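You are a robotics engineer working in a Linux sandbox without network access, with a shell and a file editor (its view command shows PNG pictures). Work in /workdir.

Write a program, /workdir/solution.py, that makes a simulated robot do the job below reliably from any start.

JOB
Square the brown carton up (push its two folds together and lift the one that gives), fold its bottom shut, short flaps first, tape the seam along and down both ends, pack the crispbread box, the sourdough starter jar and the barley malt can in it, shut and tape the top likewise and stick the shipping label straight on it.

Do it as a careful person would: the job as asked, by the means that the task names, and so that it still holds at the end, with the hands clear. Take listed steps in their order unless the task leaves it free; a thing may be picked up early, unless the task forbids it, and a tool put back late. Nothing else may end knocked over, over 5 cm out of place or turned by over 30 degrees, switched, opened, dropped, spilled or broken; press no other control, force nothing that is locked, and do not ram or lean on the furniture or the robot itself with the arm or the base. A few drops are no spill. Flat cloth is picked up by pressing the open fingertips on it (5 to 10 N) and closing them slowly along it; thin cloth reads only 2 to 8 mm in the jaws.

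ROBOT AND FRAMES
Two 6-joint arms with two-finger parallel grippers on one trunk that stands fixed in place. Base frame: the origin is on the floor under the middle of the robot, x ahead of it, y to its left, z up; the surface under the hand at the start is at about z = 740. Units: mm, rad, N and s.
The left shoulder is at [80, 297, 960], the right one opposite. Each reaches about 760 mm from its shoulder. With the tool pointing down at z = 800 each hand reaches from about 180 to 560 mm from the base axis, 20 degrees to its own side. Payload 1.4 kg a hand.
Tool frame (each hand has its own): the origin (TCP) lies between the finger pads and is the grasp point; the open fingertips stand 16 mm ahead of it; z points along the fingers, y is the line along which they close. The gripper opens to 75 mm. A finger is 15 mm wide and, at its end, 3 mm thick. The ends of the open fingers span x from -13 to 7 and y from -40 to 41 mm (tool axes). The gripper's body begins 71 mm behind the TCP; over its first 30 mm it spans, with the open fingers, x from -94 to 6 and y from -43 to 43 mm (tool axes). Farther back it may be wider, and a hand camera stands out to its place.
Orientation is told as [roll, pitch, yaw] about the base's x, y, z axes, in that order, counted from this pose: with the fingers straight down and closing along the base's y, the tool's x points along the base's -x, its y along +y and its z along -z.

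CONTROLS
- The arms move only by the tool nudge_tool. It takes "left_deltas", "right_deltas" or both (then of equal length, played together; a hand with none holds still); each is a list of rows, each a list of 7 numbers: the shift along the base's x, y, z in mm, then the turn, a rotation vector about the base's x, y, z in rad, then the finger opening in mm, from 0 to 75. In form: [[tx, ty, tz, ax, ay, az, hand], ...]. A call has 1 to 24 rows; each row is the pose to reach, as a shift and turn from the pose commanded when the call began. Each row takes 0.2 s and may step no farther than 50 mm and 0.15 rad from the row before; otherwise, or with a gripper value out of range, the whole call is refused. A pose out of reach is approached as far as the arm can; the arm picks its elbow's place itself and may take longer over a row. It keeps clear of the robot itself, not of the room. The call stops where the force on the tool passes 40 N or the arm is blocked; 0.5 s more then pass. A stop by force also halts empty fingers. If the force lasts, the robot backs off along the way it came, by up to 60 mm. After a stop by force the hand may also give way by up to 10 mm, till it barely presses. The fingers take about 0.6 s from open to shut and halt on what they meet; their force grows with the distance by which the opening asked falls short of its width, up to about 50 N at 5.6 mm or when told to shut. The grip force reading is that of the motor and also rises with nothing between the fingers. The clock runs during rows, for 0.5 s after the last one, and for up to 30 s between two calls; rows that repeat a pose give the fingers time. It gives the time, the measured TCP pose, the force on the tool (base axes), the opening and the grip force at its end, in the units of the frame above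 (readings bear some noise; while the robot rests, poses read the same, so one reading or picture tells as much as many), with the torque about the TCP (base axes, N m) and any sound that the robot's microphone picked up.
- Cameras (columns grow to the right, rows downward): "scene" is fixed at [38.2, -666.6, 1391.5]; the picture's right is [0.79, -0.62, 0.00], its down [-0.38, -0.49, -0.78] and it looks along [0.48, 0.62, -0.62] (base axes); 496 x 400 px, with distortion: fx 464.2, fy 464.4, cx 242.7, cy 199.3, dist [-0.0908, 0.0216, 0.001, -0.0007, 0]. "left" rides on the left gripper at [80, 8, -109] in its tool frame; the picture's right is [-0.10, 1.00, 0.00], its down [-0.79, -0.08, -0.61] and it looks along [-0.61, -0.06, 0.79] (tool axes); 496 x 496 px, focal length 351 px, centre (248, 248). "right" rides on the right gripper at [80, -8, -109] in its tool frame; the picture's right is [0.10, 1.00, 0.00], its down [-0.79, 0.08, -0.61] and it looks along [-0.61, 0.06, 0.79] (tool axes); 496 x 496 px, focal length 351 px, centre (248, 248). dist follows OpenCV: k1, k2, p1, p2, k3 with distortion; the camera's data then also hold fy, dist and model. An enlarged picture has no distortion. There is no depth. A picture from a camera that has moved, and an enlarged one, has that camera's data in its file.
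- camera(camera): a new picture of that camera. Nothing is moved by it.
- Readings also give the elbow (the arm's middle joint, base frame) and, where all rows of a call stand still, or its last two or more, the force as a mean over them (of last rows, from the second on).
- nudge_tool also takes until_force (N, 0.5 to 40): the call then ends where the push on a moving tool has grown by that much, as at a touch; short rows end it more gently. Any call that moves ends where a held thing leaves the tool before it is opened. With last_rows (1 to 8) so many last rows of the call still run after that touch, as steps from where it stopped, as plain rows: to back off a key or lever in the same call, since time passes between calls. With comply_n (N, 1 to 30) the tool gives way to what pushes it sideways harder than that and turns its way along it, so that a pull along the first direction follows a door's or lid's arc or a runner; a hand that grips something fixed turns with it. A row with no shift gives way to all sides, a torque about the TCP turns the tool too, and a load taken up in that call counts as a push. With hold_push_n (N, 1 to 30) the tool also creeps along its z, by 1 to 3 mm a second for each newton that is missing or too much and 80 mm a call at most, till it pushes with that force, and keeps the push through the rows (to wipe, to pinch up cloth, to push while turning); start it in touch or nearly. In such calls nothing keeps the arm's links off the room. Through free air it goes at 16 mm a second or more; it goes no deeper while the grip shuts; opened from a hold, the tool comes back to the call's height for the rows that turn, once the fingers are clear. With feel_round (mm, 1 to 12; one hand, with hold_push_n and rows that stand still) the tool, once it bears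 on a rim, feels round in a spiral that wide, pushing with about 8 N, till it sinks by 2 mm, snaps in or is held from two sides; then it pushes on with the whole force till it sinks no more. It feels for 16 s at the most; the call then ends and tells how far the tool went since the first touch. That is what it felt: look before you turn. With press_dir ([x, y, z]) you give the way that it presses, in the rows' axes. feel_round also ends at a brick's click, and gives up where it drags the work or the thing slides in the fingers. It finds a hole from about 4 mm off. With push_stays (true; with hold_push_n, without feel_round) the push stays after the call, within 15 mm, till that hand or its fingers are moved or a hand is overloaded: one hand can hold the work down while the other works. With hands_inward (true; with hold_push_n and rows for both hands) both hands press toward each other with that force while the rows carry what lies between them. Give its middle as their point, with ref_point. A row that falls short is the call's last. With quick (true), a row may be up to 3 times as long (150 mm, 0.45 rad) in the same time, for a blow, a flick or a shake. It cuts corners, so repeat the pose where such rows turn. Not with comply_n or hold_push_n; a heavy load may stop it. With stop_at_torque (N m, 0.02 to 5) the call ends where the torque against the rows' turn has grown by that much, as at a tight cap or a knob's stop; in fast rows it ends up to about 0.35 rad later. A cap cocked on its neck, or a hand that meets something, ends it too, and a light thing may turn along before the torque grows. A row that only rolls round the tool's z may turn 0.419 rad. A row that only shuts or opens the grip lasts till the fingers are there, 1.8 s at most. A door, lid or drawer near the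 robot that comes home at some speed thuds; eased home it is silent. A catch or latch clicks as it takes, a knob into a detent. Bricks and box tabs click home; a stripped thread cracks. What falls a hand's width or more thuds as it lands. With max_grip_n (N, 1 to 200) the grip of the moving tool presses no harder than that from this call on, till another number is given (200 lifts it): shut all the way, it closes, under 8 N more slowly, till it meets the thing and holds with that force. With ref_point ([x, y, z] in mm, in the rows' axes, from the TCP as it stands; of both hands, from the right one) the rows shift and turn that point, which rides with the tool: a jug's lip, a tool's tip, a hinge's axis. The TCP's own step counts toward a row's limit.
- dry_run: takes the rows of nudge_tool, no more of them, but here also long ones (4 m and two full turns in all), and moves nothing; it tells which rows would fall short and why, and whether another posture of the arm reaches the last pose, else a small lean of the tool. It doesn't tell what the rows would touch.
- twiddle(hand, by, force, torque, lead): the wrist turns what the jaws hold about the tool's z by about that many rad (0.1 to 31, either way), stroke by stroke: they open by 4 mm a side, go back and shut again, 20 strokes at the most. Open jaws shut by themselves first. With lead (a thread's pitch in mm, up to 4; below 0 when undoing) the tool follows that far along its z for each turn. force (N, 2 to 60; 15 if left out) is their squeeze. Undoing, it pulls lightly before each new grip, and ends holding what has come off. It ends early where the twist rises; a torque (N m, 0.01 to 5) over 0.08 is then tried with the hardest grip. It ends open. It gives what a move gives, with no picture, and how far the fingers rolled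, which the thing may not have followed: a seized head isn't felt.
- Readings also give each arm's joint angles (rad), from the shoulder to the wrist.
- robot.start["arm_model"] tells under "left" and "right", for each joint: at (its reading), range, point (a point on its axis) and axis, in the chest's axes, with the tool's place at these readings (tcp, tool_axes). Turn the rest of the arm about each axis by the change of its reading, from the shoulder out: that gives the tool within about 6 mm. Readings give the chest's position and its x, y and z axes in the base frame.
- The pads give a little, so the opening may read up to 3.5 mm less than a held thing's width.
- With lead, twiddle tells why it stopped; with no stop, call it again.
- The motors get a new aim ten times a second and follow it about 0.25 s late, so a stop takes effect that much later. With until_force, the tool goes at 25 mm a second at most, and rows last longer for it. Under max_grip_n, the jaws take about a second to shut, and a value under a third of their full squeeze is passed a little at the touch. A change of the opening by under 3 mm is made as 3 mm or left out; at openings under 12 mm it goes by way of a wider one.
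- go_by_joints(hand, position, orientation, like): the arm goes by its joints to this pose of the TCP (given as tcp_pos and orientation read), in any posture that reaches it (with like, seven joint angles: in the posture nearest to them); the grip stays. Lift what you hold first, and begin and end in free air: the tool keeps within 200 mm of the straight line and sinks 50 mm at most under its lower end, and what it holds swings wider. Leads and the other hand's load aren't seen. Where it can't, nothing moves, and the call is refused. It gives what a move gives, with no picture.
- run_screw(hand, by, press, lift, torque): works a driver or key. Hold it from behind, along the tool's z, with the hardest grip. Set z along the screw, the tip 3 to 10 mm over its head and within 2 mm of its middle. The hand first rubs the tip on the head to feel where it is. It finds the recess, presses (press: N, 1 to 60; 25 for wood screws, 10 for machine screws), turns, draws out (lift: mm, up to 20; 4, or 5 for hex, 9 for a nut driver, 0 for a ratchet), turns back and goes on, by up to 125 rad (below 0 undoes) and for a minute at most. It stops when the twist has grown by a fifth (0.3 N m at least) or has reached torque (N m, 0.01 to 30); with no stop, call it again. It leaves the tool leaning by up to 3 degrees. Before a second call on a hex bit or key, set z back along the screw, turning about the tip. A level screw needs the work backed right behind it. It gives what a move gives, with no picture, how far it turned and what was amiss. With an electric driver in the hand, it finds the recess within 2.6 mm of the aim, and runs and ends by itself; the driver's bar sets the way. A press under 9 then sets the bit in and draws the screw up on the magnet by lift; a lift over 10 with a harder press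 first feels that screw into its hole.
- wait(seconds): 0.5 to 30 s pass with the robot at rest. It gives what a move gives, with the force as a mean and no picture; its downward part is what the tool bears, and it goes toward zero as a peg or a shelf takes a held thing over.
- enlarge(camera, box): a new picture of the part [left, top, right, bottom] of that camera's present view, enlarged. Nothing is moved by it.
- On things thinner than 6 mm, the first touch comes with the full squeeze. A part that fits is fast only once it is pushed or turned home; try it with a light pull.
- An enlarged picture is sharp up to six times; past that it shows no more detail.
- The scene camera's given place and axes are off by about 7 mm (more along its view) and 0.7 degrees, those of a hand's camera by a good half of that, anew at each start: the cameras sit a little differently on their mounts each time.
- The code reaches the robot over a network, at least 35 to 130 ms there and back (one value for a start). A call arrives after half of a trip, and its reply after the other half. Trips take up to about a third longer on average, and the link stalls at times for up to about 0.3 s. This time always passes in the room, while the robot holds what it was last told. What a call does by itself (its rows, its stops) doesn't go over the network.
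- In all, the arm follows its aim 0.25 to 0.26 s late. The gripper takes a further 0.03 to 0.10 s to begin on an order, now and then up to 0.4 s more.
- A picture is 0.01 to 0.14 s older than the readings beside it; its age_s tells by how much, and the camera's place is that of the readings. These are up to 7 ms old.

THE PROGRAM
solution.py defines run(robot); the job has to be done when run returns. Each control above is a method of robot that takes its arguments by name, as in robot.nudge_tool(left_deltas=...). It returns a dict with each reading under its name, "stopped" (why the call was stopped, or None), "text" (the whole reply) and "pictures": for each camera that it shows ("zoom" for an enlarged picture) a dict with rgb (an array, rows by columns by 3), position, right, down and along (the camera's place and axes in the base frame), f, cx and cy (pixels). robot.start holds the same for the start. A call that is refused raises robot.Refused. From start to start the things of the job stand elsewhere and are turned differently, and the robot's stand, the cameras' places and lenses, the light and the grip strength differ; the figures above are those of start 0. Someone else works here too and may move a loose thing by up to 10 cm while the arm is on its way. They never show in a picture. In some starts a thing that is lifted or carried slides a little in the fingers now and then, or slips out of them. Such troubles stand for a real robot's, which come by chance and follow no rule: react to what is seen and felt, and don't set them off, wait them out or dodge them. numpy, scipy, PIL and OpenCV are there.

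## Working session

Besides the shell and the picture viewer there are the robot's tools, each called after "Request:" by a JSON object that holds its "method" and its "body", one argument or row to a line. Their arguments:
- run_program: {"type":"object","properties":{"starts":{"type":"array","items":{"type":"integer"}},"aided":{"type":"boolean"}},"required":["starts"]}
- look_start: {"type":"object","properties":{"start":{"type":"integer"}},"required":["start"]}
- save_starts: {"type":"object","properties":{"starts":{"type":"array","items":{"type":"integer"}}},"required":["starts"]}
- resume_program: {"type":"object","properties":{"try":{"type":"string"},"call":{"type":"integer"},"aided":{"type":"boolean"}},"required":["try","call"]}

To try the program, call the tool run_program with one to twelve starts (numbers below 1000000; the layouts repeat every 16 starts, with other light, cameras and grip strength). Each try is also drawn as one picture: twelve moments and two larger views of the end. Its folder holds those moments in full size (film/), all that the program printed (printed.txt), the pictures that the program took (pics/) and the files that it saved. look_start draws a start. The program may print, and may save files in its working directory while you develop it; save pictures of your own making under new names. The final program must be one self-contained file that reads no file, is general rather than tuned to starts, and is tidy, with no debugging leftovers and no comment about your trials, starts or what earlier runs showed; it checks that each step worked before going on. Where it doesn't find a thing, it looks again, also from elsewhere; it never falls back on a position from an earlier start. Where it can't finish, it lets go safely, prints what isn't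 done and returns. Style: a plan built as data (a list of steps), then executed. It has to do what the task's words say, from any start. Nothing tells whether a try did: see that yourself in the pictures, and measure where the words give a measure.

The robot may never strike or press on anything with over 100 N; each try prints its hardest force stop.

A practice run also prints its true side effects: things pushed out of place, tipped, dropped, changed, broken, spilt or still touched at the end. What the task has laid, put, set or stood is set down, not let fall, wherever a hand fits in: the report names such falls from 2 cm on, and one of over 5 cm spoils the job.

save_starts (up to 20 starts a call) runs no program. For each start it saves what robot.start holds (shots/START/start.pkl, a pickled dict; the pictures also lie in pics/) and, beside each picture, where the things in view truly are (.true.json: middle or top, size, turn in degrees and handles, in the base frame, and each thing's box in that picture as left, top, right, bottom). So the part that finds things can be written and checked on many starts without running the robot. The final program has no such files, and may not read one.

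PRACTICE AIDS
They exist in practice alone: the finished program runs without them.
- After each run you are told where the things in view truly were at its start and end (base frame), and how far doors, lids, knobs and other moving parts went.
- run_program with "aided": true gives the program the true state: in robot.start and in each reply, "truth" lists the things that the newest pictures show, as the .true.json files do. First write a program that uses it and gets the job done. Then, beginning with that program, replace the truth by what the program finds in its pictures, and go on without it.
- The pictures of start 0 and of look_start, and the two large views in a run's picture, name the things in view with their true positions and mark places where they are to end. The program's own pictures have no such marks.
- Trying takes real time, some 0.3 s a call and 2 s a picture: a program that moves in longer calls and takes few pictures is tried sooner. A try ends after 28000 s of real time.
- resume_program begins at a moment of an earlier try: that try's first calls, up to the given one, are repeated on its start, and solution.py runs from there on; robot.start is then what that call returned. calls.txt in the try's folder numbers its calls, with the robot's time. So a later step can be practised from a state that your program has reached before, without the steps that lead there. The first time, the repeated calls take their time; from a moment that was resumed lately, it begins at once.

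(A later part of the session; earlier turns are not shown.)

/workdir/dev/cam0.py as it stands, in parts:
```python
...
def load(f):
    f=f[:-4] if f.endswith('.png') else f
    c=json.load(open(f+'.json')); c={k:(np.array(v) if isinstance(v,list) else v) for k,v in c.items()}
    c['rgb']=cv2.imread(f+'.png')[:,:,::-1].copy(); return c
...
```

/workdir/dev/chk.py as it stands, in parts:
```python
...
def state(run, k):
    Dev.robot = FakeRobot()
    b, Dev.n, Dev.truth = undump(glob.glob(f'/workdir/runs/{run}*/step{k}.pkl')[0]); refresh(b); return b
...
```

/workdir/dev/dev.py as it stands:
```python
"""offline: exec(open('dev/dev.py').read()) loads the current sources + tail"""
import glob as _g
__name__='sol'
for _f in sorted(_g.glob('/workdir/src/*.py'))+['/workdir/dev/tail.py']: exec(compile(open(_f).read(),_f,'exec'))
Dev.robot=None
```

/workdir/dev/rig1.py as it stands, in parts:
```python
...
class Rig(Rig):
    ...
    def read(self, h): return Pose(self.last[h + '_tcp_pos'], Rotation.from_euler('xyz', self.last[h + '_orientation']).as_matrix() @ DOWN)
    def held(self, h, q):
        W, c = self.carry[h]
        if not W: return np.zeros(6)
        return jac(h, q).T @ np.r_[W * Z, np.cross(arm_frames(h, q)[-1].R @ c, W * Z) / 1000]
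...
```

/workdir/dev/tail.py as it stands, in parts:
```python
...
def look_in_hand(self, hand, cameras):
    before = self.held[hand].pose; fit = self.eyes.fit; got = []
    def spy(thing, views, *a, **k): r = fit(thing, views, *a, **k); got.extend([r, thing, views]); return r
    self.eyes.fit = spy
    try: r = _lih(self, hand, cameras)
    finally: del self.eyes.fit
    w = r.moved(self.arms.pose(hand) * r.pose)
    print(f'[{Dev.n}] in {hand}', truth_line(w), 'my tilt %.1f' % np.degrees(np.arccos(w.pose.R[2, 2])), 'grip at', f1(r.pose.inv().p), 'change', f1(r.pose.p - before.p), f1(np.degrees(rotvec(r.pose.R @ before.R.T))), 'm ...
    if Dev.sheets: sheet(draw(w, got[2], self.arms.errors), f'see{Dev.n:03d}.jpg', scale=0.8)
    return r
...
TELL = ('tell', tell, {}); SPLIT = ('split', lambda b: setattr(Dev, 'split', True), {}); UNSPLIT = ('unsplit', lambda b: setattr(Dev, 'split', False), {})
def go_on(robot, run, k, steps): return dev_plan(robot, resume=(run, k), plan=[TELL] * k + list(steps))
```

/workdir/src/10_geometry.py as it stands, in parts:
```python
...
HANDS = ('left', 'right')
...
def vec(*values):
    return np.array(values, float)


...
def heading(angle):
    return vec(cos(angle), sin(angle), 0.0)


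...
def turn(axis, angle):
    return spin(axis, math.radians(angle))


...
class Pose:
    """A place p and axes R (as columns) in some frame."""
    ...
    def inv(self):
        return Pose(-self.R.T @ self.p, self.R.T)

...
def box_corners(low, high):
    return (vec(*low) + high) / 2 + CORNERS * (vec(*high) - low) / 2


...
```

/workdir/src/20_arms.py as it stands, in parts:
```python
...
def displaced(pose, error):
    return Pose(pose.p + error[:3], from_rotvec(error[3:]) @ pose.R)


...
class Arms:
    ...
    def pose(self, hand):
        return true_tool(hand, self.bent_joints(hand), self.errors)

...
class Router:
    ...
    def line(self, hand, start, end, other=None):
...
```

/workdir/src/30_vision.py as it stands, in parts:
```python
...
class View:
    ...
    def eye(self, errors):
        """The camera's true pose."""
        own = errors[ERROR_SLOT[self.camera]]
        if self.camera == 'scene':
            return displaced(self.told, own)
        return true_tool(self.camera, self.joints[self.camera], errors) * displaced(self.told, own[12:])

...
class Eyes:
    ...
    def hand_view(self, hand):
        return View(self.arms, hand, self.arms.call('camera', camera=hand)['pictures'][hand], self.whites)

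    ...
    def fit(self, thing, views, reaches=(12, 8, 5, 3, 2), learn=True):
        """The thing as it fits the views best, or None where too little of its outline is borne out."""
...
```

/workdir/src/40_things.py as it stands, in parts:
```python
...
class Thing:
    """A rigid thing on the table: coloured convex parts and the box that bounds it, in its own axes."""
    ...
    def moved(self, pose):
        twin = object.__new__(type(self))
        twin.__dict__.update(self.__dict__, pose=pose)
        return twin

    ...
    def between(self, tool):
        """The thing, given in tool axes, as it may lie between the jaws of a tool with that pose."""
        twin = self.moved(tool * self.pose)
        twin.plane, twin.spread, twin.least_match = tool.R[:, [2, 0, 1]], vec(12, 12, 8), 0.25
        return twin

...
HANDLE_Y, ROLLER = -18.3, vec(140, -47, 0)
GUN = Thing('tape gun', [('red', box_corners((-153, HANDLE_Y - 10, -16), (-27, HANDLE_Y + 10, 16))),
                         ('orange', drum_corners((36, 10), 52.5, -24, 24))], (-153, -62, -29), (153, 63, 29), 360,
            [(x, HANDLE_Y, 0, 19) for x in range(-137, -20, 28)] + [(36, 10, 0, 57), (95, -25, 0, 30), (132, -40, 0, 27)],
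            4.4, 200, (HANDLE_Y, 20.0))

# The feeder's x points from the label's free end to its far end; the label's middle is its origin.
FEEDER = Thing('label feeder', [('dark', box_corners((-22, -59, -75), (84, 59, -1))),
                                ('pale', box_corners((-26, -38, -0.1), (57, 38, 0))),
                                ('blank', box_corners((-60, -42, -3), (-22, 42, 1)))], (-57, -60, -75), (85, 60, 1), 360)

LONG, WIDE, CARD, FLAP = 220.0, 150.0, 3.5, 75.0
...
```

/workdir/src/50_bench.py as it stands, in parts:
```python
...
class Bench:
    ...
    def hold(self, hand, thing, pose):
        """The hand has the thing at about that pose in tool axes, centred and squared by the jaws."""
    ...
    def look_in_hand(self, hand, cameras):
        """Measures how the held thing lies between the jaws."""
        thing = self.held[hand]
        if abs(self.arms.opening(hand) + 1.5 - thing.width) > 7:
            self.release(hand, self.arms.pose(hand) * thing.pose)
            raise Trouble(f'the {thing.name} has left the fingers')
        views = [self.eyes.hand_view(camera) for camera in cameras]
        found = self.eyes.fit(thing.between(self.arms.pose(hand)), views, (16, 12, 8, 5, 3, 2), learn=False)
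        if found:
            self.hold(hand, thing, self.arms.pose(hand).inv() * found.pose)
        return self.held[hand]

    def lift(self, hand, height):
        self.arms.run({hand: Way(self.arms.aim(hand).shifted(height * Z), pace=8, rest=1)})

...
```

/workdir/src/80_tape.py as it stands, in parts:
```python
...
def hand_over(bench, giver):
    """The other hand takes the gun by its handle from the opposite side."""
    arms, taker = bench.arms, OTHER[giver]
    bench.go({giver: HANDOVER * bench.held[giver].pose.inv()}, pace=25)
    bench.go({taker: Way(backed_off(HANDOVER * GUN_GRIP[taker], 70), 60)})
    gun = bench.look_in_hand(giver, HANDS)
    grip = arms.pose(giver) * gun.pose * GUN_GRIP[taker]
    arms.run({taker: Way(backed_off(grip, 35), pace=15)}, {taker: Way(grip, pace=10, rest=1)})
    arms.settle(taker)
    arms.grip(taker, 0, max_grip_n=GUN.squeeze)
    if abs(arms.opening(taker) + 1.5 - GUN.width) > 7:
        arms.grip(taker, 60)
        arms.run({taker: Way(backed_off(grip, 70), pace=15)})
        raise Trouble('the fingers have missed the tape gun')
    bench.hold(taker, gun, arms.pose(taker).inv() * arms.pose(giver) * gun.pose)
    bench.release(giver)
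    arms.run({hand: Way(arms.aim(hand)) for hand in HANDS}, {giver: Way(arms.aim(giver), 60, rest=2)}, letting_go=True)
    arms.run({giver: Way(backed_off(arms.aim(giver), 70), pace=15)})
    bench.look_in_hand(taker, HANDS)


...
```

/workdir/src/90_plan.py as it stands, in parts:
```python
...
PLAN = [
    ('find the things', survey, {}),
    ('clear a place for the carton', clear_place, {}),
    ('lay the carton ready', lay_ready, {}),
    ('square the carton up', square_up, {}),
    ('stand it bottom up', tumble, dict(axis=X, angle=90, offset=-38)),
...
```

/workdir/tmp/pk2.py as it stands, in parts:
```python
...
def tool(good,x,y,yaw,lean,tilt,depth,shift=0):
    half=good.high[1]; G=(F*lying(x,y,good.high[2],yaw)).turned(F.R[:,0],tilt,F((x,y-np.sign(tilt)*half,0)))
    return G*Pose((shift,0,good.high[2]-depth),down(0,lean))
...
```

View /workdir/tmp/a.png

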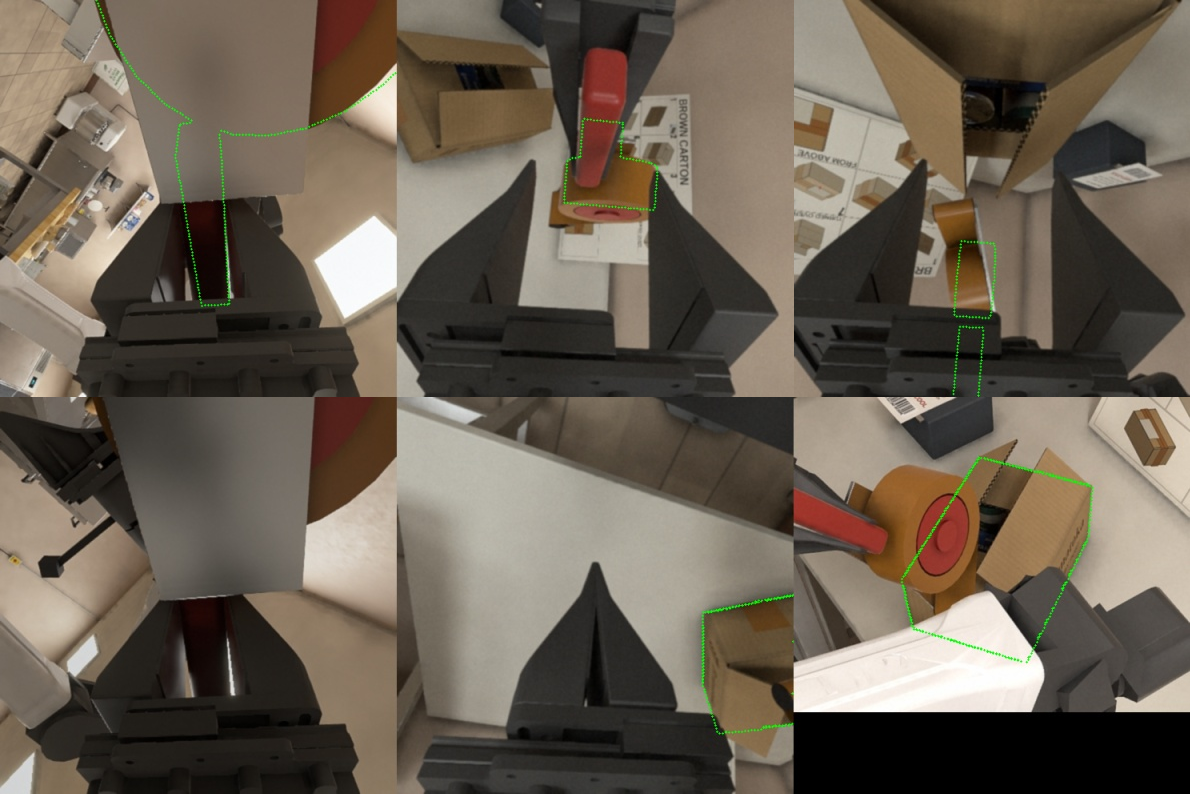

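```bash
cd /workdir; sed -n 95,297p src/30_vision.py
```

```text
    def hidden(self, errors, depth):
        """1 where the robot may stand in front of something at that depth."""
        eye, mask = self.eye(errors), np.zeros(self.rgb.shape[:2], np.float32)
        for hand in HANDS:
            if hand == self.camera:
                mask[int(0.73 * len(mask)):] = 1
                for side in (1, -1):
                    finger = (FINGER + self.gaps[hand] / 2 * Y) * (1, side, 1)
                    uv = self.pixels(eye, true_tool(hand, self.joints[hand], errors)(finger))[0]
                    cv2.fillConvexPoly(mask, cv2.convexHull(uv.astype(np.int32)), 1.0)
            else:
                q = self.joints[hand] + errors[ERROR_SLOT[hand]][:6]
                middles, radii = arm_balls(hand, q, hand_balls(hand, self.gaps[hand]))
                for uv, far, radius in zip(*self.pixels(eye, footing(hand, errors)(middles)), radii):
                    if radius < far < depth + 100:
                        cv2.circle(mask, tuple(int(k) for k in uv), int(self.focal * (radius + 3) / far), 1.0, -1)
        return mask


class Outline:
    """Spots along the outline of convex parts in a view: each lies on the edge between two corners.

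    A 'blank' part only hides the outline of others; a 'pale' one is drawn on top of them.
    """

    def __init__(self, view, eye, parts, spacing):
        corners = np.vstack([corners for _, corners in parts])
        uv, depth = view.pixels(eye, corners)
        cover = np.zeros(view.rgb.shape[:2], np.float32)
        spots, first = [np.zeros((0, 6))], 0
        for number, (_, own) in enumerate(parts):
            index, first = np.arange(first, first + len(own)), first + len(own)
            if depth[index].min() < 20:
                continue
            ring = index[cv2.convexHull(uv[index].astype(np.float32), returnPoints=False)[:, 0]]
            cv2.fillConvexPoly(cover, np.round(16 * (uv[ring] - 0.5)).astype(np.int32), 1.0, shift=4)
            sides = uv[np.roll(ring, -1)] - uv[ring]
            lengths = np.linalg.norm(sides, axis=1) + 1e-9
            along = np.arange(spacing / 2, lengths.sum(), spacing)
            side = np.searchsorted(np.cumsum(lengths), along)
            share = 1 - (np.cumsum(lengths)[side] - along) / lengths[side]
            outward = sides[side, ::-1] * (1, -1) / lengths[side, None]
            spots.append(np.column_stack([ring[side], np.roll(ring, -1)[side], share, outward, 0 * side + number]))
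        spots = np.vstack(spots)
        start, end, share = spots[:, 0].astype(int), spots[:, 1].astype(int), spots[:, 2]
        self.uv = uv[start] + share[:, None] * (uv[end] - uv[start])
        kinds = np.array([kind for kind, _ in parts])[spots[:, 5].astype(int)]
        covered = np.maximum(*(sample(cover, self.uv + k * spots[:, 3:5]) for k in (2.0, 4.0)))
        keep = ((covered < 0.3) | (kinds == 'pale')) & (kinds != 'blank')
        share = share * depth[start] / (share * depth[start] + (1 - share) * depth[end])
        self.start, self.end, self.share, self.uv = start[keep], end[keep], share[keep, None], self.uv[keep]
        self.outward, self.kinds, self.depth = spots[keep, 3:5], kinds[keep], float(np.mean(depth))

    def points(self, corners):
        return corners[self.start] + self.share * (corners[self.end] - corners[self.start])

    def measure(self, view, hidden, reach):
        """Where the colour ends along each spot's normal: the pixel, whether it was found, whether it could be."""
        width = max(6, int(reach))
        offsets = np.arange(-2 * math.ceil(reach) - width, 2 * math.ceil(reach) + width + 1) / 2
        places = self.uv[:, None] + offsets[:, None] * self.outward[:, None]
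        profile = np.zeros(places.shape[:2])
        for kind in set(self.kinds):
            profile[self.kinds == kind] = sample(view.colour(kind), places[self.kinds == kind])
        sums = [np.cumsum(values, 1) for values in (profile, sample(hidden, places, 1.0))]
        inner, outer = sums[0][:, width:-width] - sums[0][:, :-2 * width], sums[0][:, 2 * width:] - sums[0][:, width:-width]
        blind = sums[1][:, 2 * width:] - sums[1][:, :-2 * width] > 0.5
        middles = offsets[width:-width] + 0.25
        step = (inner - outer) / width
        best = np.argmax(np.where(blind, -1, step) - 0.15 * np.abs(middles) / reach, 1)
        rows, at = np.arange(len(best)), np.clip(best, 1, len(middles) - 2)
        before, here, after = (step[rows, at + k] for k in (-1, 0, 1))
        found = (here > 0.4) & ~blind[rows, at] & (at == best)
        fine = np.clip(0.25 * (after - before) / np.maximum(2 * here - before - after, 1e-3), -0.5, 0.5)
        return self.uv + (middles[at] + fine)[:, None] * self.outward, found, ~blind[:, len(middles) // 2] | found


class Eyes:
    """Finds things by their outlines, and learns the arms' and cameras' errors while it does."""

    def __init__(self, arms):
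        self.arms = arms
        self.scene = {k: v for k, v in arms.robot.start['pictures']['scene'].items() if k != 'rgb'}
        self.frame = arms.robot.start['pictures']['scene']['rgb'].shape[1::-1]
        self.whites = {}

    def hand_view(self, hand):
        return View(self.arms, hand, self.arms.call('camera', camera=hand)['pictures'][hand], self.whites)

    def scene_view(self, point, width):
        """The scene camera's view of a patch that wide round a point."""
        seen = [np.dot(point - vec(*self.scene['position']), self.scene[k]) for k in ('right', 'down', 'along')]
        size = np.minimum(self.scene['f'] * width / seen[2], self.frame)
        middle = vec(self.scene['cx'], self.scene['cy']) + self.scene['f'] * vec(*seen[:2]) / seen[2]
        corner = np.clip(middle - size / 2, 0, self.frame - size)
        reply = self.arms.call('enlarge', camera='scene', box=[int(k) for k in (*corner, *(corner + size))])
        return View(self.arms, 'scene', reply['pictures']['zoom'], self.whites)

    def patches(self, thing, views, taken):
        """The thing moved to the places where most of its colour shows, outside the taken blocks."""
        kind, corners = thing.parts()[0]
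        grid = np.array([[(x, y, corners[:, 2].mean()) for y in range(-620, 621, 10)] for x in range(220, 860, 10)])
        shade = np.nan_to_num(self.shade(views, grid, kind))
        for other in taken:
            shade *= off_block(grid[..., None, :], 0, *other) > 10
        shade = cv2.GaussianBlur(shade, (0, 0), min(6.0, thing.girth / 120))
        for _ in range(3):
            place = grid[np.unravel_index(np.argmax(shade), shade.shape)]
            shade[np.linalg.norm(grid - place, axis=-1) < 90] = 0
            yield thing.moved(Pose(level(place, thing.pose.p[2]), thing.pose.R))

    def search(self, thing, views, span, turns, step):
        """The thing shifted over the table and turned to where its outline fits best."""
        ticks = np.arange(-span, span + 1, step)
        shifts = np.array([(x, y, 0.0) for x in ticks for y in ticks])
        scores = np.zeros((len(turns), len(shifts)))
        for view in views:
            eye, soft = view.eye(self.arms.errors), {}
            depth = float(view.pixels(eye, thing.pose.p)[1])
            if depth < 60:
                continue
            width = max(2.0, 0.8 * step * view.focal / depth)
            shown = 1 - view.hidden(self.arms.errors, depth)
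            for row, angle in zip(scores, turns):
                parts = thing.moved(thing.pose.turned(Z, angle)).parts()
                outline = Outline(view, eye, parts, max(width, thing.girth / 70 * view.focal / depth))
                uv = view.pixels(eye, shifts[:, None] + outline.points(np.vstack([c for _, c in parts])))[0]
                for kind in set(outline.kinds):
                    if kind not in soft:
                        soft[kind] = cv2.GaussianBlur((view.colour(kind) - 0.5) * shown, (0, 0), width / 2)
                    own = outline.kinds == kind
                    inner, outer = (sample(soft[kind], uv[:, own] + k * width * outline.outward[own]) for k in (-1, 1))
                    row += np.minimum(inner, -outer).clip(-0.15, None).sum(1) / len(own)
        angle, shift = np.unravel_index(np.argmax(scores), scores.shape)
        return thing.moved(thing.pose.turned(Z, turns[angle]).shifted(shifts[shift]))

    def fit(self, thing, views, reaches=(12, 8, 5, 3, 2), learn=True):
        """The thing as it fits the views best, or None where too little of its outline is borne out."""
        own, known = len(thing.spread), len(self.arms.errors)
        x = np.zeros(own + known + 6 * len(views))
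        prior = np.diag(np.concatenate([thing.spread, np.ones(known)] + [view.shake for view in views]) ** -2.0)
        prior[own:own + known, own:own + known] = np.linalg.inv(self.arms.doubt)
        hidden = {}

        def corners_at(values):
            return np.vstack([corners for _, corners in thing.varied(values).parts()])

        for reach in reaches:
            errors, corners = self.arms.errors + x[own:own + known], corners_at(x[:own])
            parts = thing.varied(x[:own]).parts()
            by_own = np.stack([(corners_at(x[:own] + 0.01 * e) - corners) / 0.01 for e in np.eye(own)], -1)
            sights, could = [], 0
            for number, view in enumerate(views):
                slot = slice(own + known + 6 * number, own + known + 6 * number + 6)
                eye = view.eye(errors)
                eye = Pose(eye.p + x[slot][:3], from_rotvec(x[slot][3:]) @ eye.R)
                outline = Outline(view, eye, parts, 5.0)
                if not len(outline.uv) or outline.depth < 60:
                    continue
                if number not in hidden:
                    hidden[number] = view.hidden(errors, outline.depth)
                scale = view.focal / outline.depth
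                pixels, found, visible = outline.measure(view, hidden[number], max(2.0, reach * scale))
                points = outline.points(corners)
                uv, depth = view.pixels(eye, points)
                slant = np.sum((uv - view.centre) * outline.outward, 1) / view.focal
                pull = np.column_stack([outline.outward, -slant]) @ eye.R.T * (view.focal / depth[:, None])
                by_eye = np.hstack([-pull, np.cross(pull, points - eye.p)])
                rows = np.zeros((len(uv), len(x)))
                moves = by_own[outline.start] + outline.share[..., None] * (by_own[outline.end] - by_own[outline.start])
                rows[:, :own] = np.einsum('nk,nkp->np', pull, moves)
                rows[:, own:own + known], rows[:, slot] = by_eye @ view.eye_by_errors(errors), by_eye
                noise = max(0.7, 0.6 * scale, reach * scale / 4)
                sights.append(np.column_stack([rows, np.sum((pixels - uv) * outline.outward, 1)])[found] / noise)
                could += visible.sum()
            sights = np.vstack(sights + [np.zeros((0, len(x) + 1))])
            rows, misses, change = sights[:, :-1], sights[:, -1], np.zeros(len(x))
            for softness in (9, 4, 2, 1.5, 1.5):
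                weights = 0.15 / (1 + (misses - rows @ change) ** 2 / softness)
                knowledge = prior + rows.T @ (weights[:, None] * rows)
                change = np.linalg.solve(knowledge, rows.T @ (weights * misses) - prior @ x)
            x += change
        borne_out = np.sum(np.abs(misses - rows @ change) < 2.5)
        doubt = np.linalg.inv(knowledge)
        fitted = thing.varied(x[:own])
        fitted.match, fitted.doubt = borne_out / max(could, 1), np.sqrt(np.diag(doubt)[:own])
        if borne_out < 20 or fitted.match < thing.least_match:
            return None
        if learn:
            self.arms.errors = self.arms.errors + x[own:own + known]
            self.arms.doubt = doubt[own:own + known, own:own + known] + np.diag((0.01 * ERROR_SIZE) ** 2)
        return fitted

    def shade(self, views, points, kind):
        """How much each point looks like that kind of surface, as a mean over the views that show it."""
        total, count = np.zeros(points.shape[:-1]), np.zeros(points.shape[:-1])
        for view in views:
            eye = view.eye(self.arms.errors)
            uv, depth = view.pixels(eye, points)
            shown = (depth > 60) & (sample(view.hidden(self.arms.errors, depth.mean()), uv, 1.0) < 0.5)
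            total, count = total + shown * sample(view.colour(kind), uv), count + shown
        return np.where(count > 0, total / np.maximum(count, 1), math.nan)
```

```bash
cd /workdir; ls runs/072_start4/pics | grep png | tr '\n' ' '; rm -f tmp/a.png; python3 -c "
import cv2,glob,numpy as np
fs=sorted(glob.glob('runs/072_start4/pics/*.png'))
sel=fs[1:3]+fs[3:6]+fs[9:12]
ims=[cv2.resize(cv2.imread(f),(400,400)) for f in sel]; print(sel)
cv2.imwrite('tmp/a.png',np.vstack([np.hstack(ims[:4]),np.hstack(ims[4:8])]))"
```

```text
442_zoom.png 446_right.png 447_zoom.png 454_right.png 460_left.png 461_right.png 469_left.png 470_right.png 474_right.png 475_zoom.png 476_right.png 509_left.png 510_right.png 511_zoom.png 514_left.png 515_right.png 522_left.png 523_right.png 527_right.png 533_right.png 534_zoom.png 535_left.png 536_right.png 537_zoom.png ['runs/072_start4/pics/446_right.png', 'runs/072_start4/pics/447_zoom.png', 'runs/072_start4/pics/454_right.png', 'runs/072_start4/pics/460_left.png', 'runs/072_start4/pics/461_right.png', 'runs/072_start4/pics/475_zoom.png', 'runs/072_start4/pics/476_right.png', 'runs/072_start4/pics/509_left.png']
```

View /workdir/tmp/a.png

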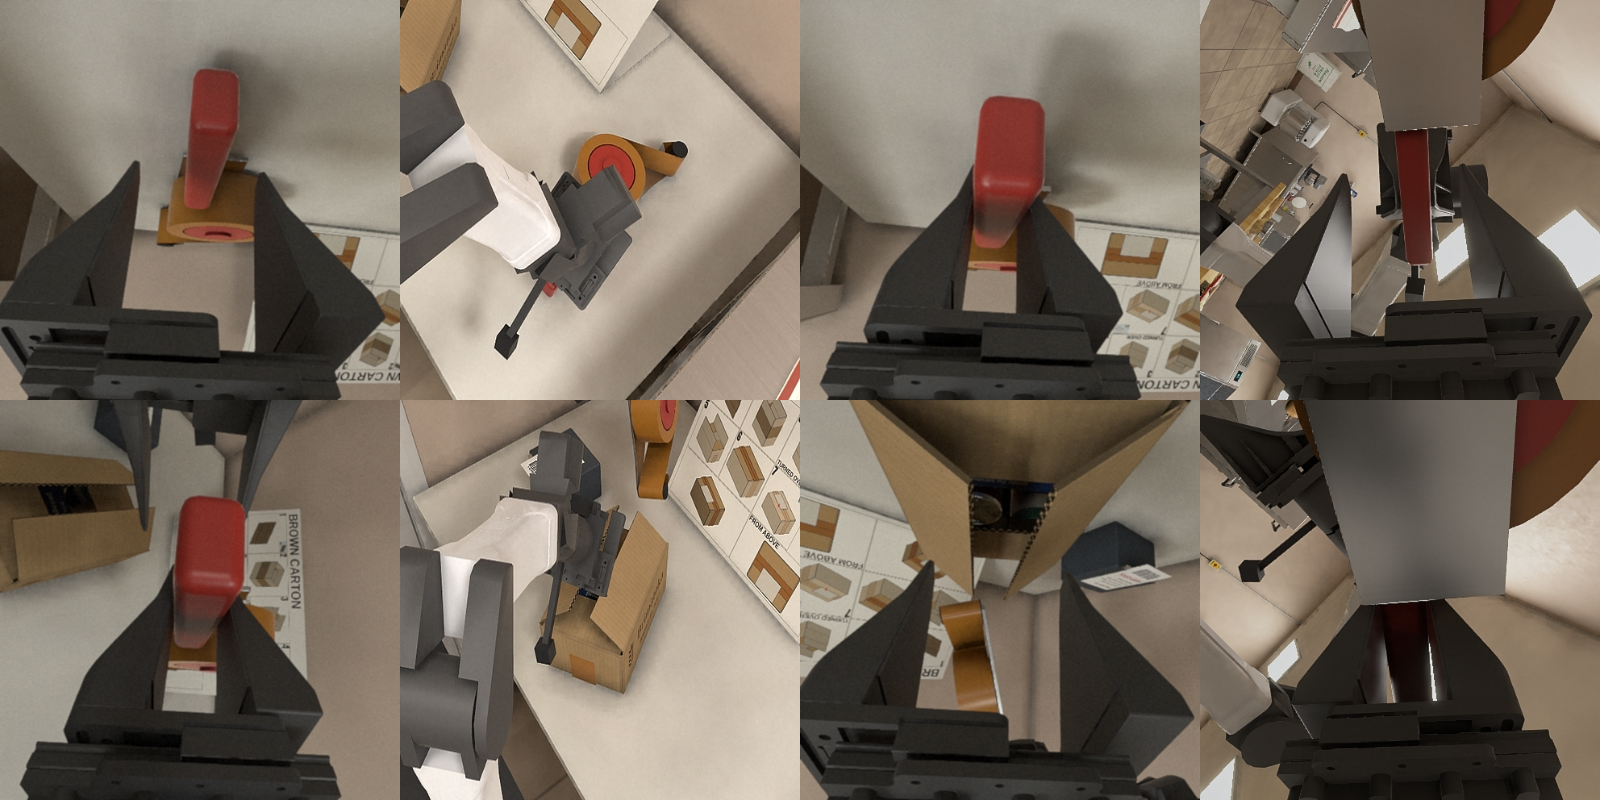

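```bash
cd /workdir; cat > tmp/t2.py <<'E'
exec(open('/workdir/dev/chk.py').read())
import json
ims = []
for f, tr in (('runs/072_start4/pics/447_zoom', (585, -338, 769, 8)), ('runs/072_start4/pics/534_zoom', (583, -335, 769, 9))):
    c = json.load(open(f + '.json')); im = cv2.imread(f + '.png'); k = 2.0
    im = cv2.resize(im, None, fx=k, fy=k, interpolation=cv2.INTER_CUBIC)
    ims.append(im); print(im.shape, {a: c[a] for a in c if a in ('f', 'cx', 'cy')})
h = min(i.shape[0] for i in ims)
cv2.imwrite('tmp/a.png', np.hstack([i[int(.2*h):int(.7*h), int(.3*h):int(.85*h)] for i in ims]))
E
rm -f tmp/a.png; python3 tmp/t2.py; ls runs/041_start4/pics | grep png | tr '\n' ' '
```

```text
(788, 992, 3) {'f': 715.5, 'cx': 26.8, 'cy': 119.5}
(788, 992, 3) {'f': 719.2, 'cx': 26.8, 'cy': 122.2}
000_left.png 000_right.png 000_scene.png 002_left.png 003_right.png 006_left.png 007_right.png 008_zoom.png 010_left.png 011_right.png 014_left.png 015_right.png 019_left.png 020_right.png 022_left.png 023_right.png 026_left.png 027_right.png 030_zoom.png 032_zoom.png 033_zoom.png 035_zoom.png 036_zoom.png 039_right.png 040_zoom.png 053_right.png 054_zoom.png 059_left.png 060_right.png 061_zoom.png 066_left.png 067_right.png 068_zoom.png 
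```

View /workdir/tmp/a.png

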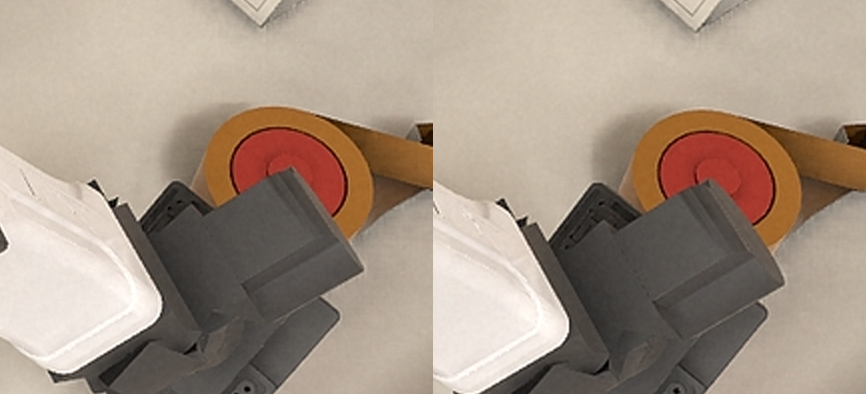

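```bash
cd /workdir; cat > tmp/t2.py <<'E'
exec(open('/workdir/dev/chk.py').read())
import json
f = 'runs/041_start4/pics/030_zoom'
c = json.load(open(f + '.json')); im = cv2.imread(f + '.png'); k = 2.4
im = cv2.resize(im, None, fx=k, fy=k, interpolation=cv2.INTER_CUBIC)
b = state('041_start4', 1); G = b.things[GUN.name].pose
print(list(c)); eye = displaced(Pose(c['position'], np.column_stack([c['right'], c['down'], c['along']])), b.arms.errors[36:42])
def px(p): q = eye.inv()(G(vec(*p))); return tuple(int(k * (v)) for v in (c['f'] * q[0] / q[2] + c['cx'], c['f'] * q[1] / q[2] + c['cy']))
for x in range(40, 170, 20): cv2.line(im, px((x, -80, 24)), px((x, 60, 24)), (0, 255, 0), 1); cv2.putText(im, str(x), px((x, -85, 24)), 0, 0.4, (0, 0, 0))
for y in range(-80, 61, 20): cv2.line(im, px((40, y, 24)), px((160, y, 24)), (0, 255, 0), 1); cv2.putText(im, str(y), px((165, y, 24)), 0, 0.4, (0, 0, 0))
cv2.imwrite('tmp/a.png', im[100:800, 100:1150])
E
rm -f tmp/a.png; python3 tmp/t2.py
```

```text
['position', 'right', 'down', 'along', 'f', 'cx', 'cy', 'age_s']
```

View /workdir/tmp/a.png

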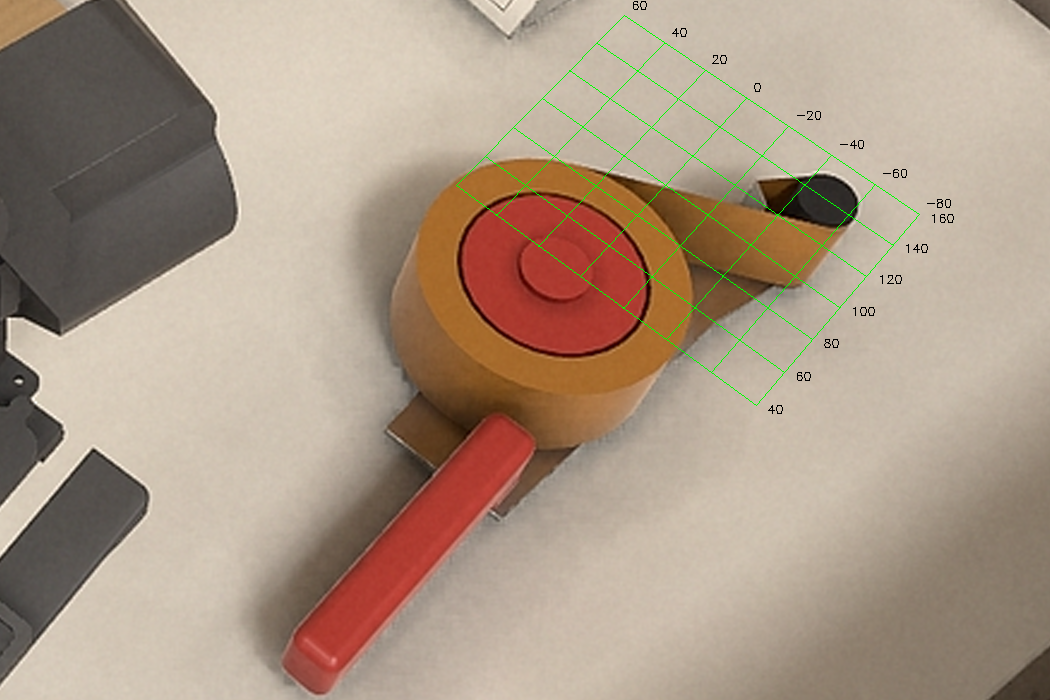

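```bash
cd /workdir; cat >> tmp/t2.py <<'E'
def back(u, v, z):
    d = eye.R @ vec(((u + 100) / k - c['cx']) / c['f'], ((v + 100) / k - c['cy']) / c['f'], 1); o = G.inv()(eye.p); d = G.R.T @ d
    return (o + d * (z - o[2]) / d[2]).round(0)
for p in ((388, 432), (497, 518), (580, 447), (700, 340), (770, 283), (418, 395)): print(p, back(*p, -26.5))
for p in ((590, 168), (690, 192), (845, 228), (757, 181), (800, 176), (828, 201)): print(p, back(*p, 24))
E
python3 tmp/t2.py; grep -n "def drum_corners" -A6 src/10_geometry.py; sed -n 1,60p src/60_goods.py
```

```text
['position', 'right', 'down', 'along', 'f', 'cx', 'cy', 'age_s']
(388, 432) [-41.  20. -26.]
(497, 518) [-41. -33. -26.]
(580, 447) [  8. -38. -26.]
(700, 340) [ 84. -46. -26.]
(770, 283) [128. -51. -26.]
(418, 395) [-19.  22. -26.]
(590, 168) [86. 27. 24.]
(690, 192) [104.  -9.  24.]
(845, 228) [134. -62.  24.]
(757, 181) [128. -25.  24.]
(800, 176) [142. -36.  24.]
(828, 201) [140. -51.  24.]
124:def drum_corners(centre, radius, low, high):
125-    rim = [vec(*centre, 0) + radius * heading(a) for a in range(0, 360, 15)]
126-    return np.array([p + z * Z for z in (low, high) for p in rim])
127-
128-
129-# ---------------------------------------------------------------- the arms' build (joint angles in rad)
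130-


# ---------------------------------------------------------------- taking and setting down

HOVER = 45.0


def backed_off(pose, distance=HOVER):
    return pose.shifted(-distance * pose.R[:, 2])


def hand_for(thing):
    return 'left' if thing.pose.p[1] > 0 else 'right'


def grips_on(thing, leans):
    """Tool poses, in the thing's axes, that take it by its top."""
    yaws, shifts = (range(0, 360, 20), (0,)) if thing.round_one else ((0, 180), (0, -22))
    return [Pose(shift * heading(yaw) + (thing.high[2] - 20) * Z, down(yaw, lean))
            for lean in leans for yaw in yaws for shift in shifts]


def grip_ease(bench, hand, thing, grip):
    pose = thing.pose * grip
    return bench.ease([{hand: Way(pose, 75)}, {hand: Way(backed_off(pose), 75)}], without=[thing.name])


def take(bench, hand, thing, grip, gap=75.0):
    """Closes the hand on a thing, after a last look from just above it."""
    arms = bench.arms
    for _ in range(4):
        bench.go({hand: Way(backed_off(thing.pose * grip), gap)})
        seen = bench.look(thing, [hand])
        moved, thing = (seen.pose * grip).gap_to(backed_off(arms.aim(hand), -HOVER)), seen
        if moved[0] < 12 and moved[1] < 0.15:
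            break
    else:
        raise Trouble(f'the {thing.name} does not stay put')
    if grip_ease(bench, hand, thing, grip) < -8 and thing.name != GUN.name:
        raise Trouble(f'there is no room for the fingers at the {thing.name}')
    pose = thing.pose * grip
    arms.run({hand: Way(backed_off(pose, HOVER - 12), pace=12)}, {hand: Way(pose, pace=10, rest=1)})
    arms.settle(hand)
    arms.grip(hand, 0, max_grip_n=thing.squeeze)
    if abs(arms.opening(hand) + 1.5 - thing.width) > 7:
        raise Trouble(f'the fingers have missed the {thing.name}')
    bench.hold(hand, thing, arms.pose(hand).inv() * thing.pose)


def set_down(bench, hand, pose, gap=75.0, away=None):
    """Lowers what the hand holds from just above that pose, opens the fingers and draws them away."""
    arms, thing = bench.arms, bench.held[hand]
    tool = pose * thing.pose.inv()
    arms.run({hand: Way(tool.shifted(9 * Z), pace=8)},
             {hand: Way(tool, force=-(1.5 + thing.weight) * Z, at=thing.pose.p, pace=4, rest=2)})
    bench.release(hand, pose)
    arms.run({hand: Way(tool, gap, rest=3)}, letting_go=True)
    arms.run({hand: Way(backed_off(tool, HOVER + 10) if away is None else tool.shifted(away), pace=12)})
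```

```bash
cd /workdir; python3 - <<'E'
p='src/40_things.py'; s=open(p).read()
old=s[s.index("GUN = Thing('tape gun'"):s.index("# The feeder's x points")]
new='''GUN = Thing('tape gun', [('red', box_corners((-153, HANDLE_Y - 10, -16), (-27, HANDLE_Y + 10, 16))),
                         ('orange', drum_corners((36, 10), 52.5, -24, 24)),
                         ('orange', prism_corners([(83, 33), (84, 34), (131, -57), (130, -58)], -24, 24)),
                         ('orange', drum_corners((140, -49), 12.5, -24, 24)),
                         ('blank', prism_corners([(-41, 21), (-41, -33), (128, -52), (140, -28), (-10, 23)], -29, -25))],
            (-153, -62, -29), (153, 63, 29), 360,
            [(x, HANDLE_Y, 0, 19) for x in range(-137, -20, 28)] + [(36, 10, 0, 57), (95, -25, 0, 30), (132, -40, 0, 27)],
            4.4, 200, (HANDLE_Y, 20.0))

'''
s=s.replace(old,new)
open(p,'w').write(s)
p='src/10_geometry.py'; s=open(p).read()
old=s[s.index("def drum_corners"):s.index("# ---------------------------------------------------------------- the arms' build")]
new='''def prism_corners(rim, low, high):
    return np.array([(x, y, z) for z in (low, high) for x, y in rim], float)


def drum_corners(centre, radius, low, high):
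    return prism_corners([centre + radius * heading(a)[:2] for a in range(0, 360, 15)], low, high)


'''
s=s.replace(old,new); open(p,'w').write(s)
p='src/50_bench.py'; s=open(p).read()
old=s[s.index("        views = [self.eyes.hand_view(camera) for camera in cameras]\n        found = self.eyes.fit(thing.between"):s.index("    def lift(")]
new='''        tool = self.arms.pose(hand)
        views = self.views(thing.between(tool), cameras)
        guesses = [thing.moved(Pose(R=turn(Y, angle)) * thing.pose).between(tool) for angle in (0, -10, 10)]
        fits = [self.eyes.fit(guess, views, (16, 12, 8, 5, 3, 2), learn=False) for guess in guesses]
        found = max(filter(None, fits), key=lambda fit: fit.match, default=None)
        if found:
            self.hold(hand, thing, tool.inv() * found.pose)
        return self.held[hand]

'''
s=s.replace(old,new); open(p,'w').write(s)
p='src/80_tape.py'; s=open(p).read()
s=s.replace("pace=15)})\n    bench.look_in_hand(taker, HANDS)\n","pace=15)})\n"); open(p,'w').write(s)
p='dev/tail.py'; s=open(p).read()
s=s.replace("r = fit(thing, views, *a, **k); got.extend([r, thing, views]); return r","r = fit(thing, views, *a, **k); got.append((r, thing, views)); return r")
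s=s.replace("    w = r.moved(self.arms.pose(hand) * r.pose)\n","    w = r.moved(self.arms.pose(hand) * r.pose); ms = [round(g[0].match, 2) if g[0] else 0 for g in got]; got = got[int(np.argmax(ms))]; print('   fits', ms)\n")
open(p,'w').write(s)
E
cat > dev/exp.py <<'E'
def run(robot):
    go_on(robot, '072_start4', 25, [PLAN[9], TELL, PLAN[10], TELL])
E
dev/build
```

```text
2096 lines
```

Request:
{"method": "resume_program", "body": {
  "try": "072_start4",
  "call": 406,
  "aided": true
}}

```text
start 4: the program ran to its end; ended at 820 s after 69 calls; force stops 0; side effects: none; picture: runs/073_start4/film.png
truly, at the start (base frame, mm): crispbread box middle [374.0, 374.0, 773.0], turned -178.0 degrees; brown carton inside top [400.0, 75.0, 818.0], turned -90.0 degrees; sourdough starter jar middle [333.0, -216.0, 776.0], turned -179.0 degrees; barley malt can middle [304.0, -420.0, 775.0], turned 76.0 degrees; shipping label middle [520.0, 345.0, 815.0], turned -90.0 degrees; brown carton back bottom flap middle [356.0, -75.0, 751.0], turned to 0.0 degrees (shut 90.0, open 0.0); brown carton front bottom flap middle [356.0, 75.0, 742.0], turned to 0.0 degrees (shut 90.0, open 0.0); brown carton back wall middle [445.0, -75.0, 751.0], turned to 178.0 degrees (shut 90.0, open 0.0); brown carton left bottom flap middle [360.0, 110.0, 748.0], turned to 0.0 degrees (shut 90.0, open 0.0); brown carton left wall middle [445.0, 110.0, 748.0], turned to 2.0 degrees (shut 90.0, open 0.0); brown carton back top flap middle [534.0, -75.0, 751.0], turned to 0.0 degrees (shut 90.0, open 0.0); brown carton left top flap middle [530.0, 110.0, 748.0], turned to 0.0 degrees (shut 90.0, open 0.0); brown carton front top flap middle [534.0, 75.0, 742.0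], turned to 0.0 degrees (shut 90.0, open 0.0); label feeder middle [546.0, 345.0, 777.0], turned -90.0 degrees; bakery door lever middle [139.0, 586.0, 1021.0], turned to -0.0 degrees (shut 0.0, open 40.0)
truly, at the end (base frame, mm): brown carton middle [410.0, 103.0, 792.0], turned 32.0 degrees; shipping label middle [520.0, 345.0, 815.0], turned -90.0 degrees; red tape gun middle [581.0, -334.0, 769.0], turned 9.0 degrees; bakery door lever middle [139.0, 586.0, 1021.0], turned to -0.0 degrees (shut 0.0, open 40.0); brown carton front top flap middle [430.0, 70.0, 843.0], turned to 90.3 degrees (shut 90.0, open 0.0); brown carton back wall middle [496.0, -24.0, 792.0], turned to 92.6 degrees (shut 90.0, open 0.0); label feeder middle [546.0, 345.0, 777.0], turned -90.0 degrees; brown carton left wall middle [358.0, -20.0, 792.0], turned to 87.4 degrees (shut 90.0, open 0.0); brown carton left top flap middle [389.0, 2.0, 837.0], turned to 92.7 degrees (shut 90.0, open 0.0); brown carton back top flap middle [476.0, 8.0, 843.0], turned to 90.3 degrees (shut 90.0, open 0.0); brown carton right top flap middle [516.0, 77.0, 839.0], turned to 90.0 degrees (shut 90.0, open 0.0); brown carton right wall middle [548.0, 98.0, 792.0], turned to 87.4 degrees (shut 90.0, open 0.0); linen cloth middle [619.0, -780.0, 901.0], its own corners [[844.0, -922.0, 901.0], [826.0, -623.0, 901.0], [404.0, -644.0, 903.0], [422.0, -943.0, 901.0]], 100% lying open
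truly, parts that move: brown carton back bottom flap turns from 90 (shut) to 0 (open) degrees: 0 at the start, 0 to 0 on the way, 0 at the end; brown carton front bottom flap turns from 90 (shut) to 0 (open) degrees: 0 at the start, 0 to 0 on the way, 0 at the end; brown carton back wall turns from 90 (shut) to 0 (open) degrees: 178 at the start, 92.6 to 178 on the way, 92.6 at the end; brown carton left bottom flap turns from 90 (shut) to 0 (open) degrees: 0 at the start, 0 to 89.7 on the way, 89.7 at the end; brown carton left wall turns from 90 (shut) to 0 (open) degrees: 2 at the start, 2 to 87.4 on the way, 87.4 at the end; brown carton back top flap turns from 90 (shut) to 0 (open) degrees: 0 at the start, 0 to 90.4 on the way, 90.3 at the end; brown carton left top flap turns from 90 (shut) to 0 (open) degrees: 0 at the start, 0 to 92.8 on the way, 92.7 at the end; brown carton front top flap turns from 90 (shut) to 0 (open) degrees: 0 at the start, 0 to 90.4 on the way, 90.3 at the end
```

```bash
cd /workdir; W=230 dev/s | grep -v "^\[[0-9]*\]  r tip"; ls runs/073_start4
```

```text
#### 073_start4
== step 25 after call 406 clock 694.3 real 0 tape the bottom
[410] see carton [453.4 37.3 792.5] yaw 31.8 fold 88 | err [0.9 -1.9 0.5] 0.2deg fold 87 bt=53 ft=50 lt=93 rt=89 m=0.90 moved 1
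   fits [np.float64(0.93), np.float64(0.93), 0]
[412] in left tape gun [633.2 154.8 1031.4] yaw -81.3 | err [1.2 -2.2 -0.6] yaw -81.0 tilt 76 my tilt 75.7 grip at [-48.5 -18.3 0.3] change [-5.4 -0.0 -0.8] [-0.0 -14.5 0.0] m=0.93 doubt [1.9 1.0 0.3] gap 21.9
  [417] >> heard: rip
[418]  l tip=[614.2 117.5 967.9] e=[4.2 2.6 1.1] F=[11.3 3.2 -5.6] gap=21.9
  [419] >> heard: snap, rip
[419]  l tip=[613.9 117.5 1015.4] e=[-0.8 -0.2 -3.4] F=[3.6 0.9 -8.4] gap=21.9
[420]  l tip=[614.2 120.6 1022.5] e=[2.7 4.8 -8.0] F=[3.2 2.5 -8.2] gap=21.9
[421]  l tip=[614.1 120.9 1023.6] e=[2.6 5.1 -10.9] F=[2.9 2.3 -8.4] gap=21.9
[422]  l tip=[614.2 120.3 1028.1] e=[2.6 4.5 -10.4] F=[2.8 1.8 -7.6] gap=21.9
[423]  l tip=[597.3 106.4 1035.9] e=[-13.7 -9.1 -6.5] F=[1.4 0.6 -6.3] gap=21.9
  [424] >> heard: snap, rip
[424]  l tip=[565.7 89.4 1038.1] e=[-10.0 -4.2 -4.0] F=[5.9 1.2 2.3] gap=21.9
  [425] >> heard: rip, rip
  [426] >> heard: rip
[426]  l tip=[502.6 48.6 1048.6] e=[0.8 0.7 2.1] F=[4.6 -0.4 4.7] gap=21.9
  [433] >> heard: rip, rip, rip
  [434] >> heard: rip
[434]  l tip=[318.5 -68.6 1032.3] e=[0.4 -2.7 4.3] F=[1.3 0.2 5.5] gap=21.9
  [439] >> heard: rip
[439]  l tip=[300.1 -79.2 1026.7] e=[-0.3 -2.3 3.8] F=[1.1 1.5 4.0] gap=21.9
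[440]  l tip=[265.0 -99.0 985.4] e=[0.9 0.4 -0.3] F=[1.0 0.1 -0.5] gap=21.9
  [441] >> heard: rip, snap, rip
[441]  l tip=[266.4 -97.8 937.7] e=[1.6 1.1 1.5] F=[-3.6 -2.8 -0.3] gap=21.9
  [442] >> heard: snap
[442]  l tip=[257.9 -105.5 1100.2] e=[-0.1 -2.3 5.2] F=[-0.5 -0.3 -7.2] gap=21.9
== step 26 after call 446 clock 777.9 real 210 tell
    crispbread box [-7.0 2.8 28.0] [446.0, 36.0, 776.0] y123.0 t0
    sourdough starter jar [72.8 46.2 35.0] [491.0, 115.0, 783.0] y-91.0 t0
    barley malt can [48.9 -18.9 34.0] [505.0, 47.0, 782.0] y167.0 t0
[446]  true [452.5 39.3 792.0] yaw 31.9 fold 87 bbf=90? btf=90 fbf=90? ftf=90 lbf=90? ltf=93 rtf=90
== step 27 after call 449 clock 777.9 real 213 put the tape gun back
   fits [np.float64(0.81), np.float64(0.78), np.float64(0.37)]
[454] in left tape gun [487.8 -140.7 1069.0] yaw -0.6 | err [2.8 -1.7 -1.0] yaw 0.0 tilt 90 my tilt 89.8 grip at [-49.0 -18.3 -1.2] change [0.1 0.0 1.8] [-0.0 -0.3 -0.0] m=0.81 doubt [1.9 2.0 0.6] gap 21.9
[458]  l tip=[440.1 -156.2 1091.9] e=[1.1 0.4 1.0] F=[-3.7 3.1 0.4] gap=59.7
[459]  l tip=[429.8 -88.5 1108.1] e=[1.6 -0.2 6.2] F=[3.6 -3.8 1.4] gap=59.7
   fits [np.float64(0.7), np.float64(0.66), np.float64(0.71)]
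[465] in right tape gun [588.4 -339.1 798.8] yaw 9.2 | err [0.4 -1.1 -4.2] yaw 9.0 tilt 0 my tilt 2.0 grip at [-101.9 -18.3 1.6] change [3.3 0.0 0.5] [-0.0 2.3 0.0] m=0.71 doubt [1.5 1.6 0.2] gap 21.9
[472] see tape gun [582.1 -335.8 769.0] yaw 8.5 | err [1.1 -1.8 0.0] yaw 9.0 tilt 0 m=0.69 moved 8
== step 28 after call 472 clock 819.7 real 281 tell
    crispbread box [-7.0 2.8 28.0] [446.0, 36.0, 776.0] y123.0 t0(old)
    sourdough starter jar [72.8 46.2 35.0] [491.0, 115.0, 783.0] y-91.0 t0(old)
    barley malt can [48.9 -18.9 34.0] [505.0, 47.0, 782.0] y167.0 t0(old)
[472]  true [452.5 39.3 792.0] yaw 31.9 fold 87 bbf=90? btf=90 fbf=90? ftf=90 lbf=90? ltf=93 rtf=90?
== step 29 after call 475 clock 819.7 real 283 END
calls.txt
film
film.png
log.txt
pics
printed.txt
see410.jpg
see412.jpg
see449.jpg
see454.jpg
see465.jpg
see472.jpg
see475.jpg
solution.py
step25.pkl
step26.pkl
step27.pkl
step28.pkl
step29.pkl
```

```bash
cd /workdir; grep -n "heard" runs/061_start4/log.txt runs/058_start4/log.txt runs/059_start4/log.txt | cut -c1-100; rm -f tmp/a.png; python3 dev/mont.py 073 d=film c=4 s=0.75
```

```text
runs/058_start4/log.txt:3:  [173] >> heard: rip
runs/058_start4/log.txt:5:  [174] >> heard: rip
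runs/058_start4/log.txt:12:  [180] >> heard: rip, rip
runs/058_start4/log.txt:15:  [182] >> heard: rip, rip
runs/058_start4/log.txt:17:  [188] >> heard: rip
runs/058_start4/log.txt:21:  [193] >> heard: rip
runs/058_start4/log.txt:24:  [196] >> heard: rip, rip
runs/058_start4/log.txt:26:  [197] >> heard: rip, rip
runs/058_start4/log.txt:28:  [205] >> heard: rip
runs/058_start4/log.txt:34:  [211] >> heard: rip
runs/058_start4/log.txt:36:  [212] >> heard: rip
runs/058_start4/log.txt:40:  [215] >> heard: snap
runs/059_start4/log.txt:6:  [171] >> heard: rip
runs/059_start4/log.txt:10:  [174] >> heard: rip
runs/059_start4/log.txt:14:  [177] >> heard: rip
runs/059_start4/log.txt:16:  [178] >> heard: rip, rip, rip
runs/059_start4/log.txt:17:  [179] >> heard: rip
runs/059_start4/log.txt:21:  [186] >> heard: rip, rip, rip
runs/059_start4/log.txt:22:  [187] >> heard: rip
runs/059_start4/log.txt:27:  [195] >> heard: rip
runs/059_start4/log.txt:29:  [196] >> heard: snap
/workdir/runs/073_start4 12 (1920, 900)
```

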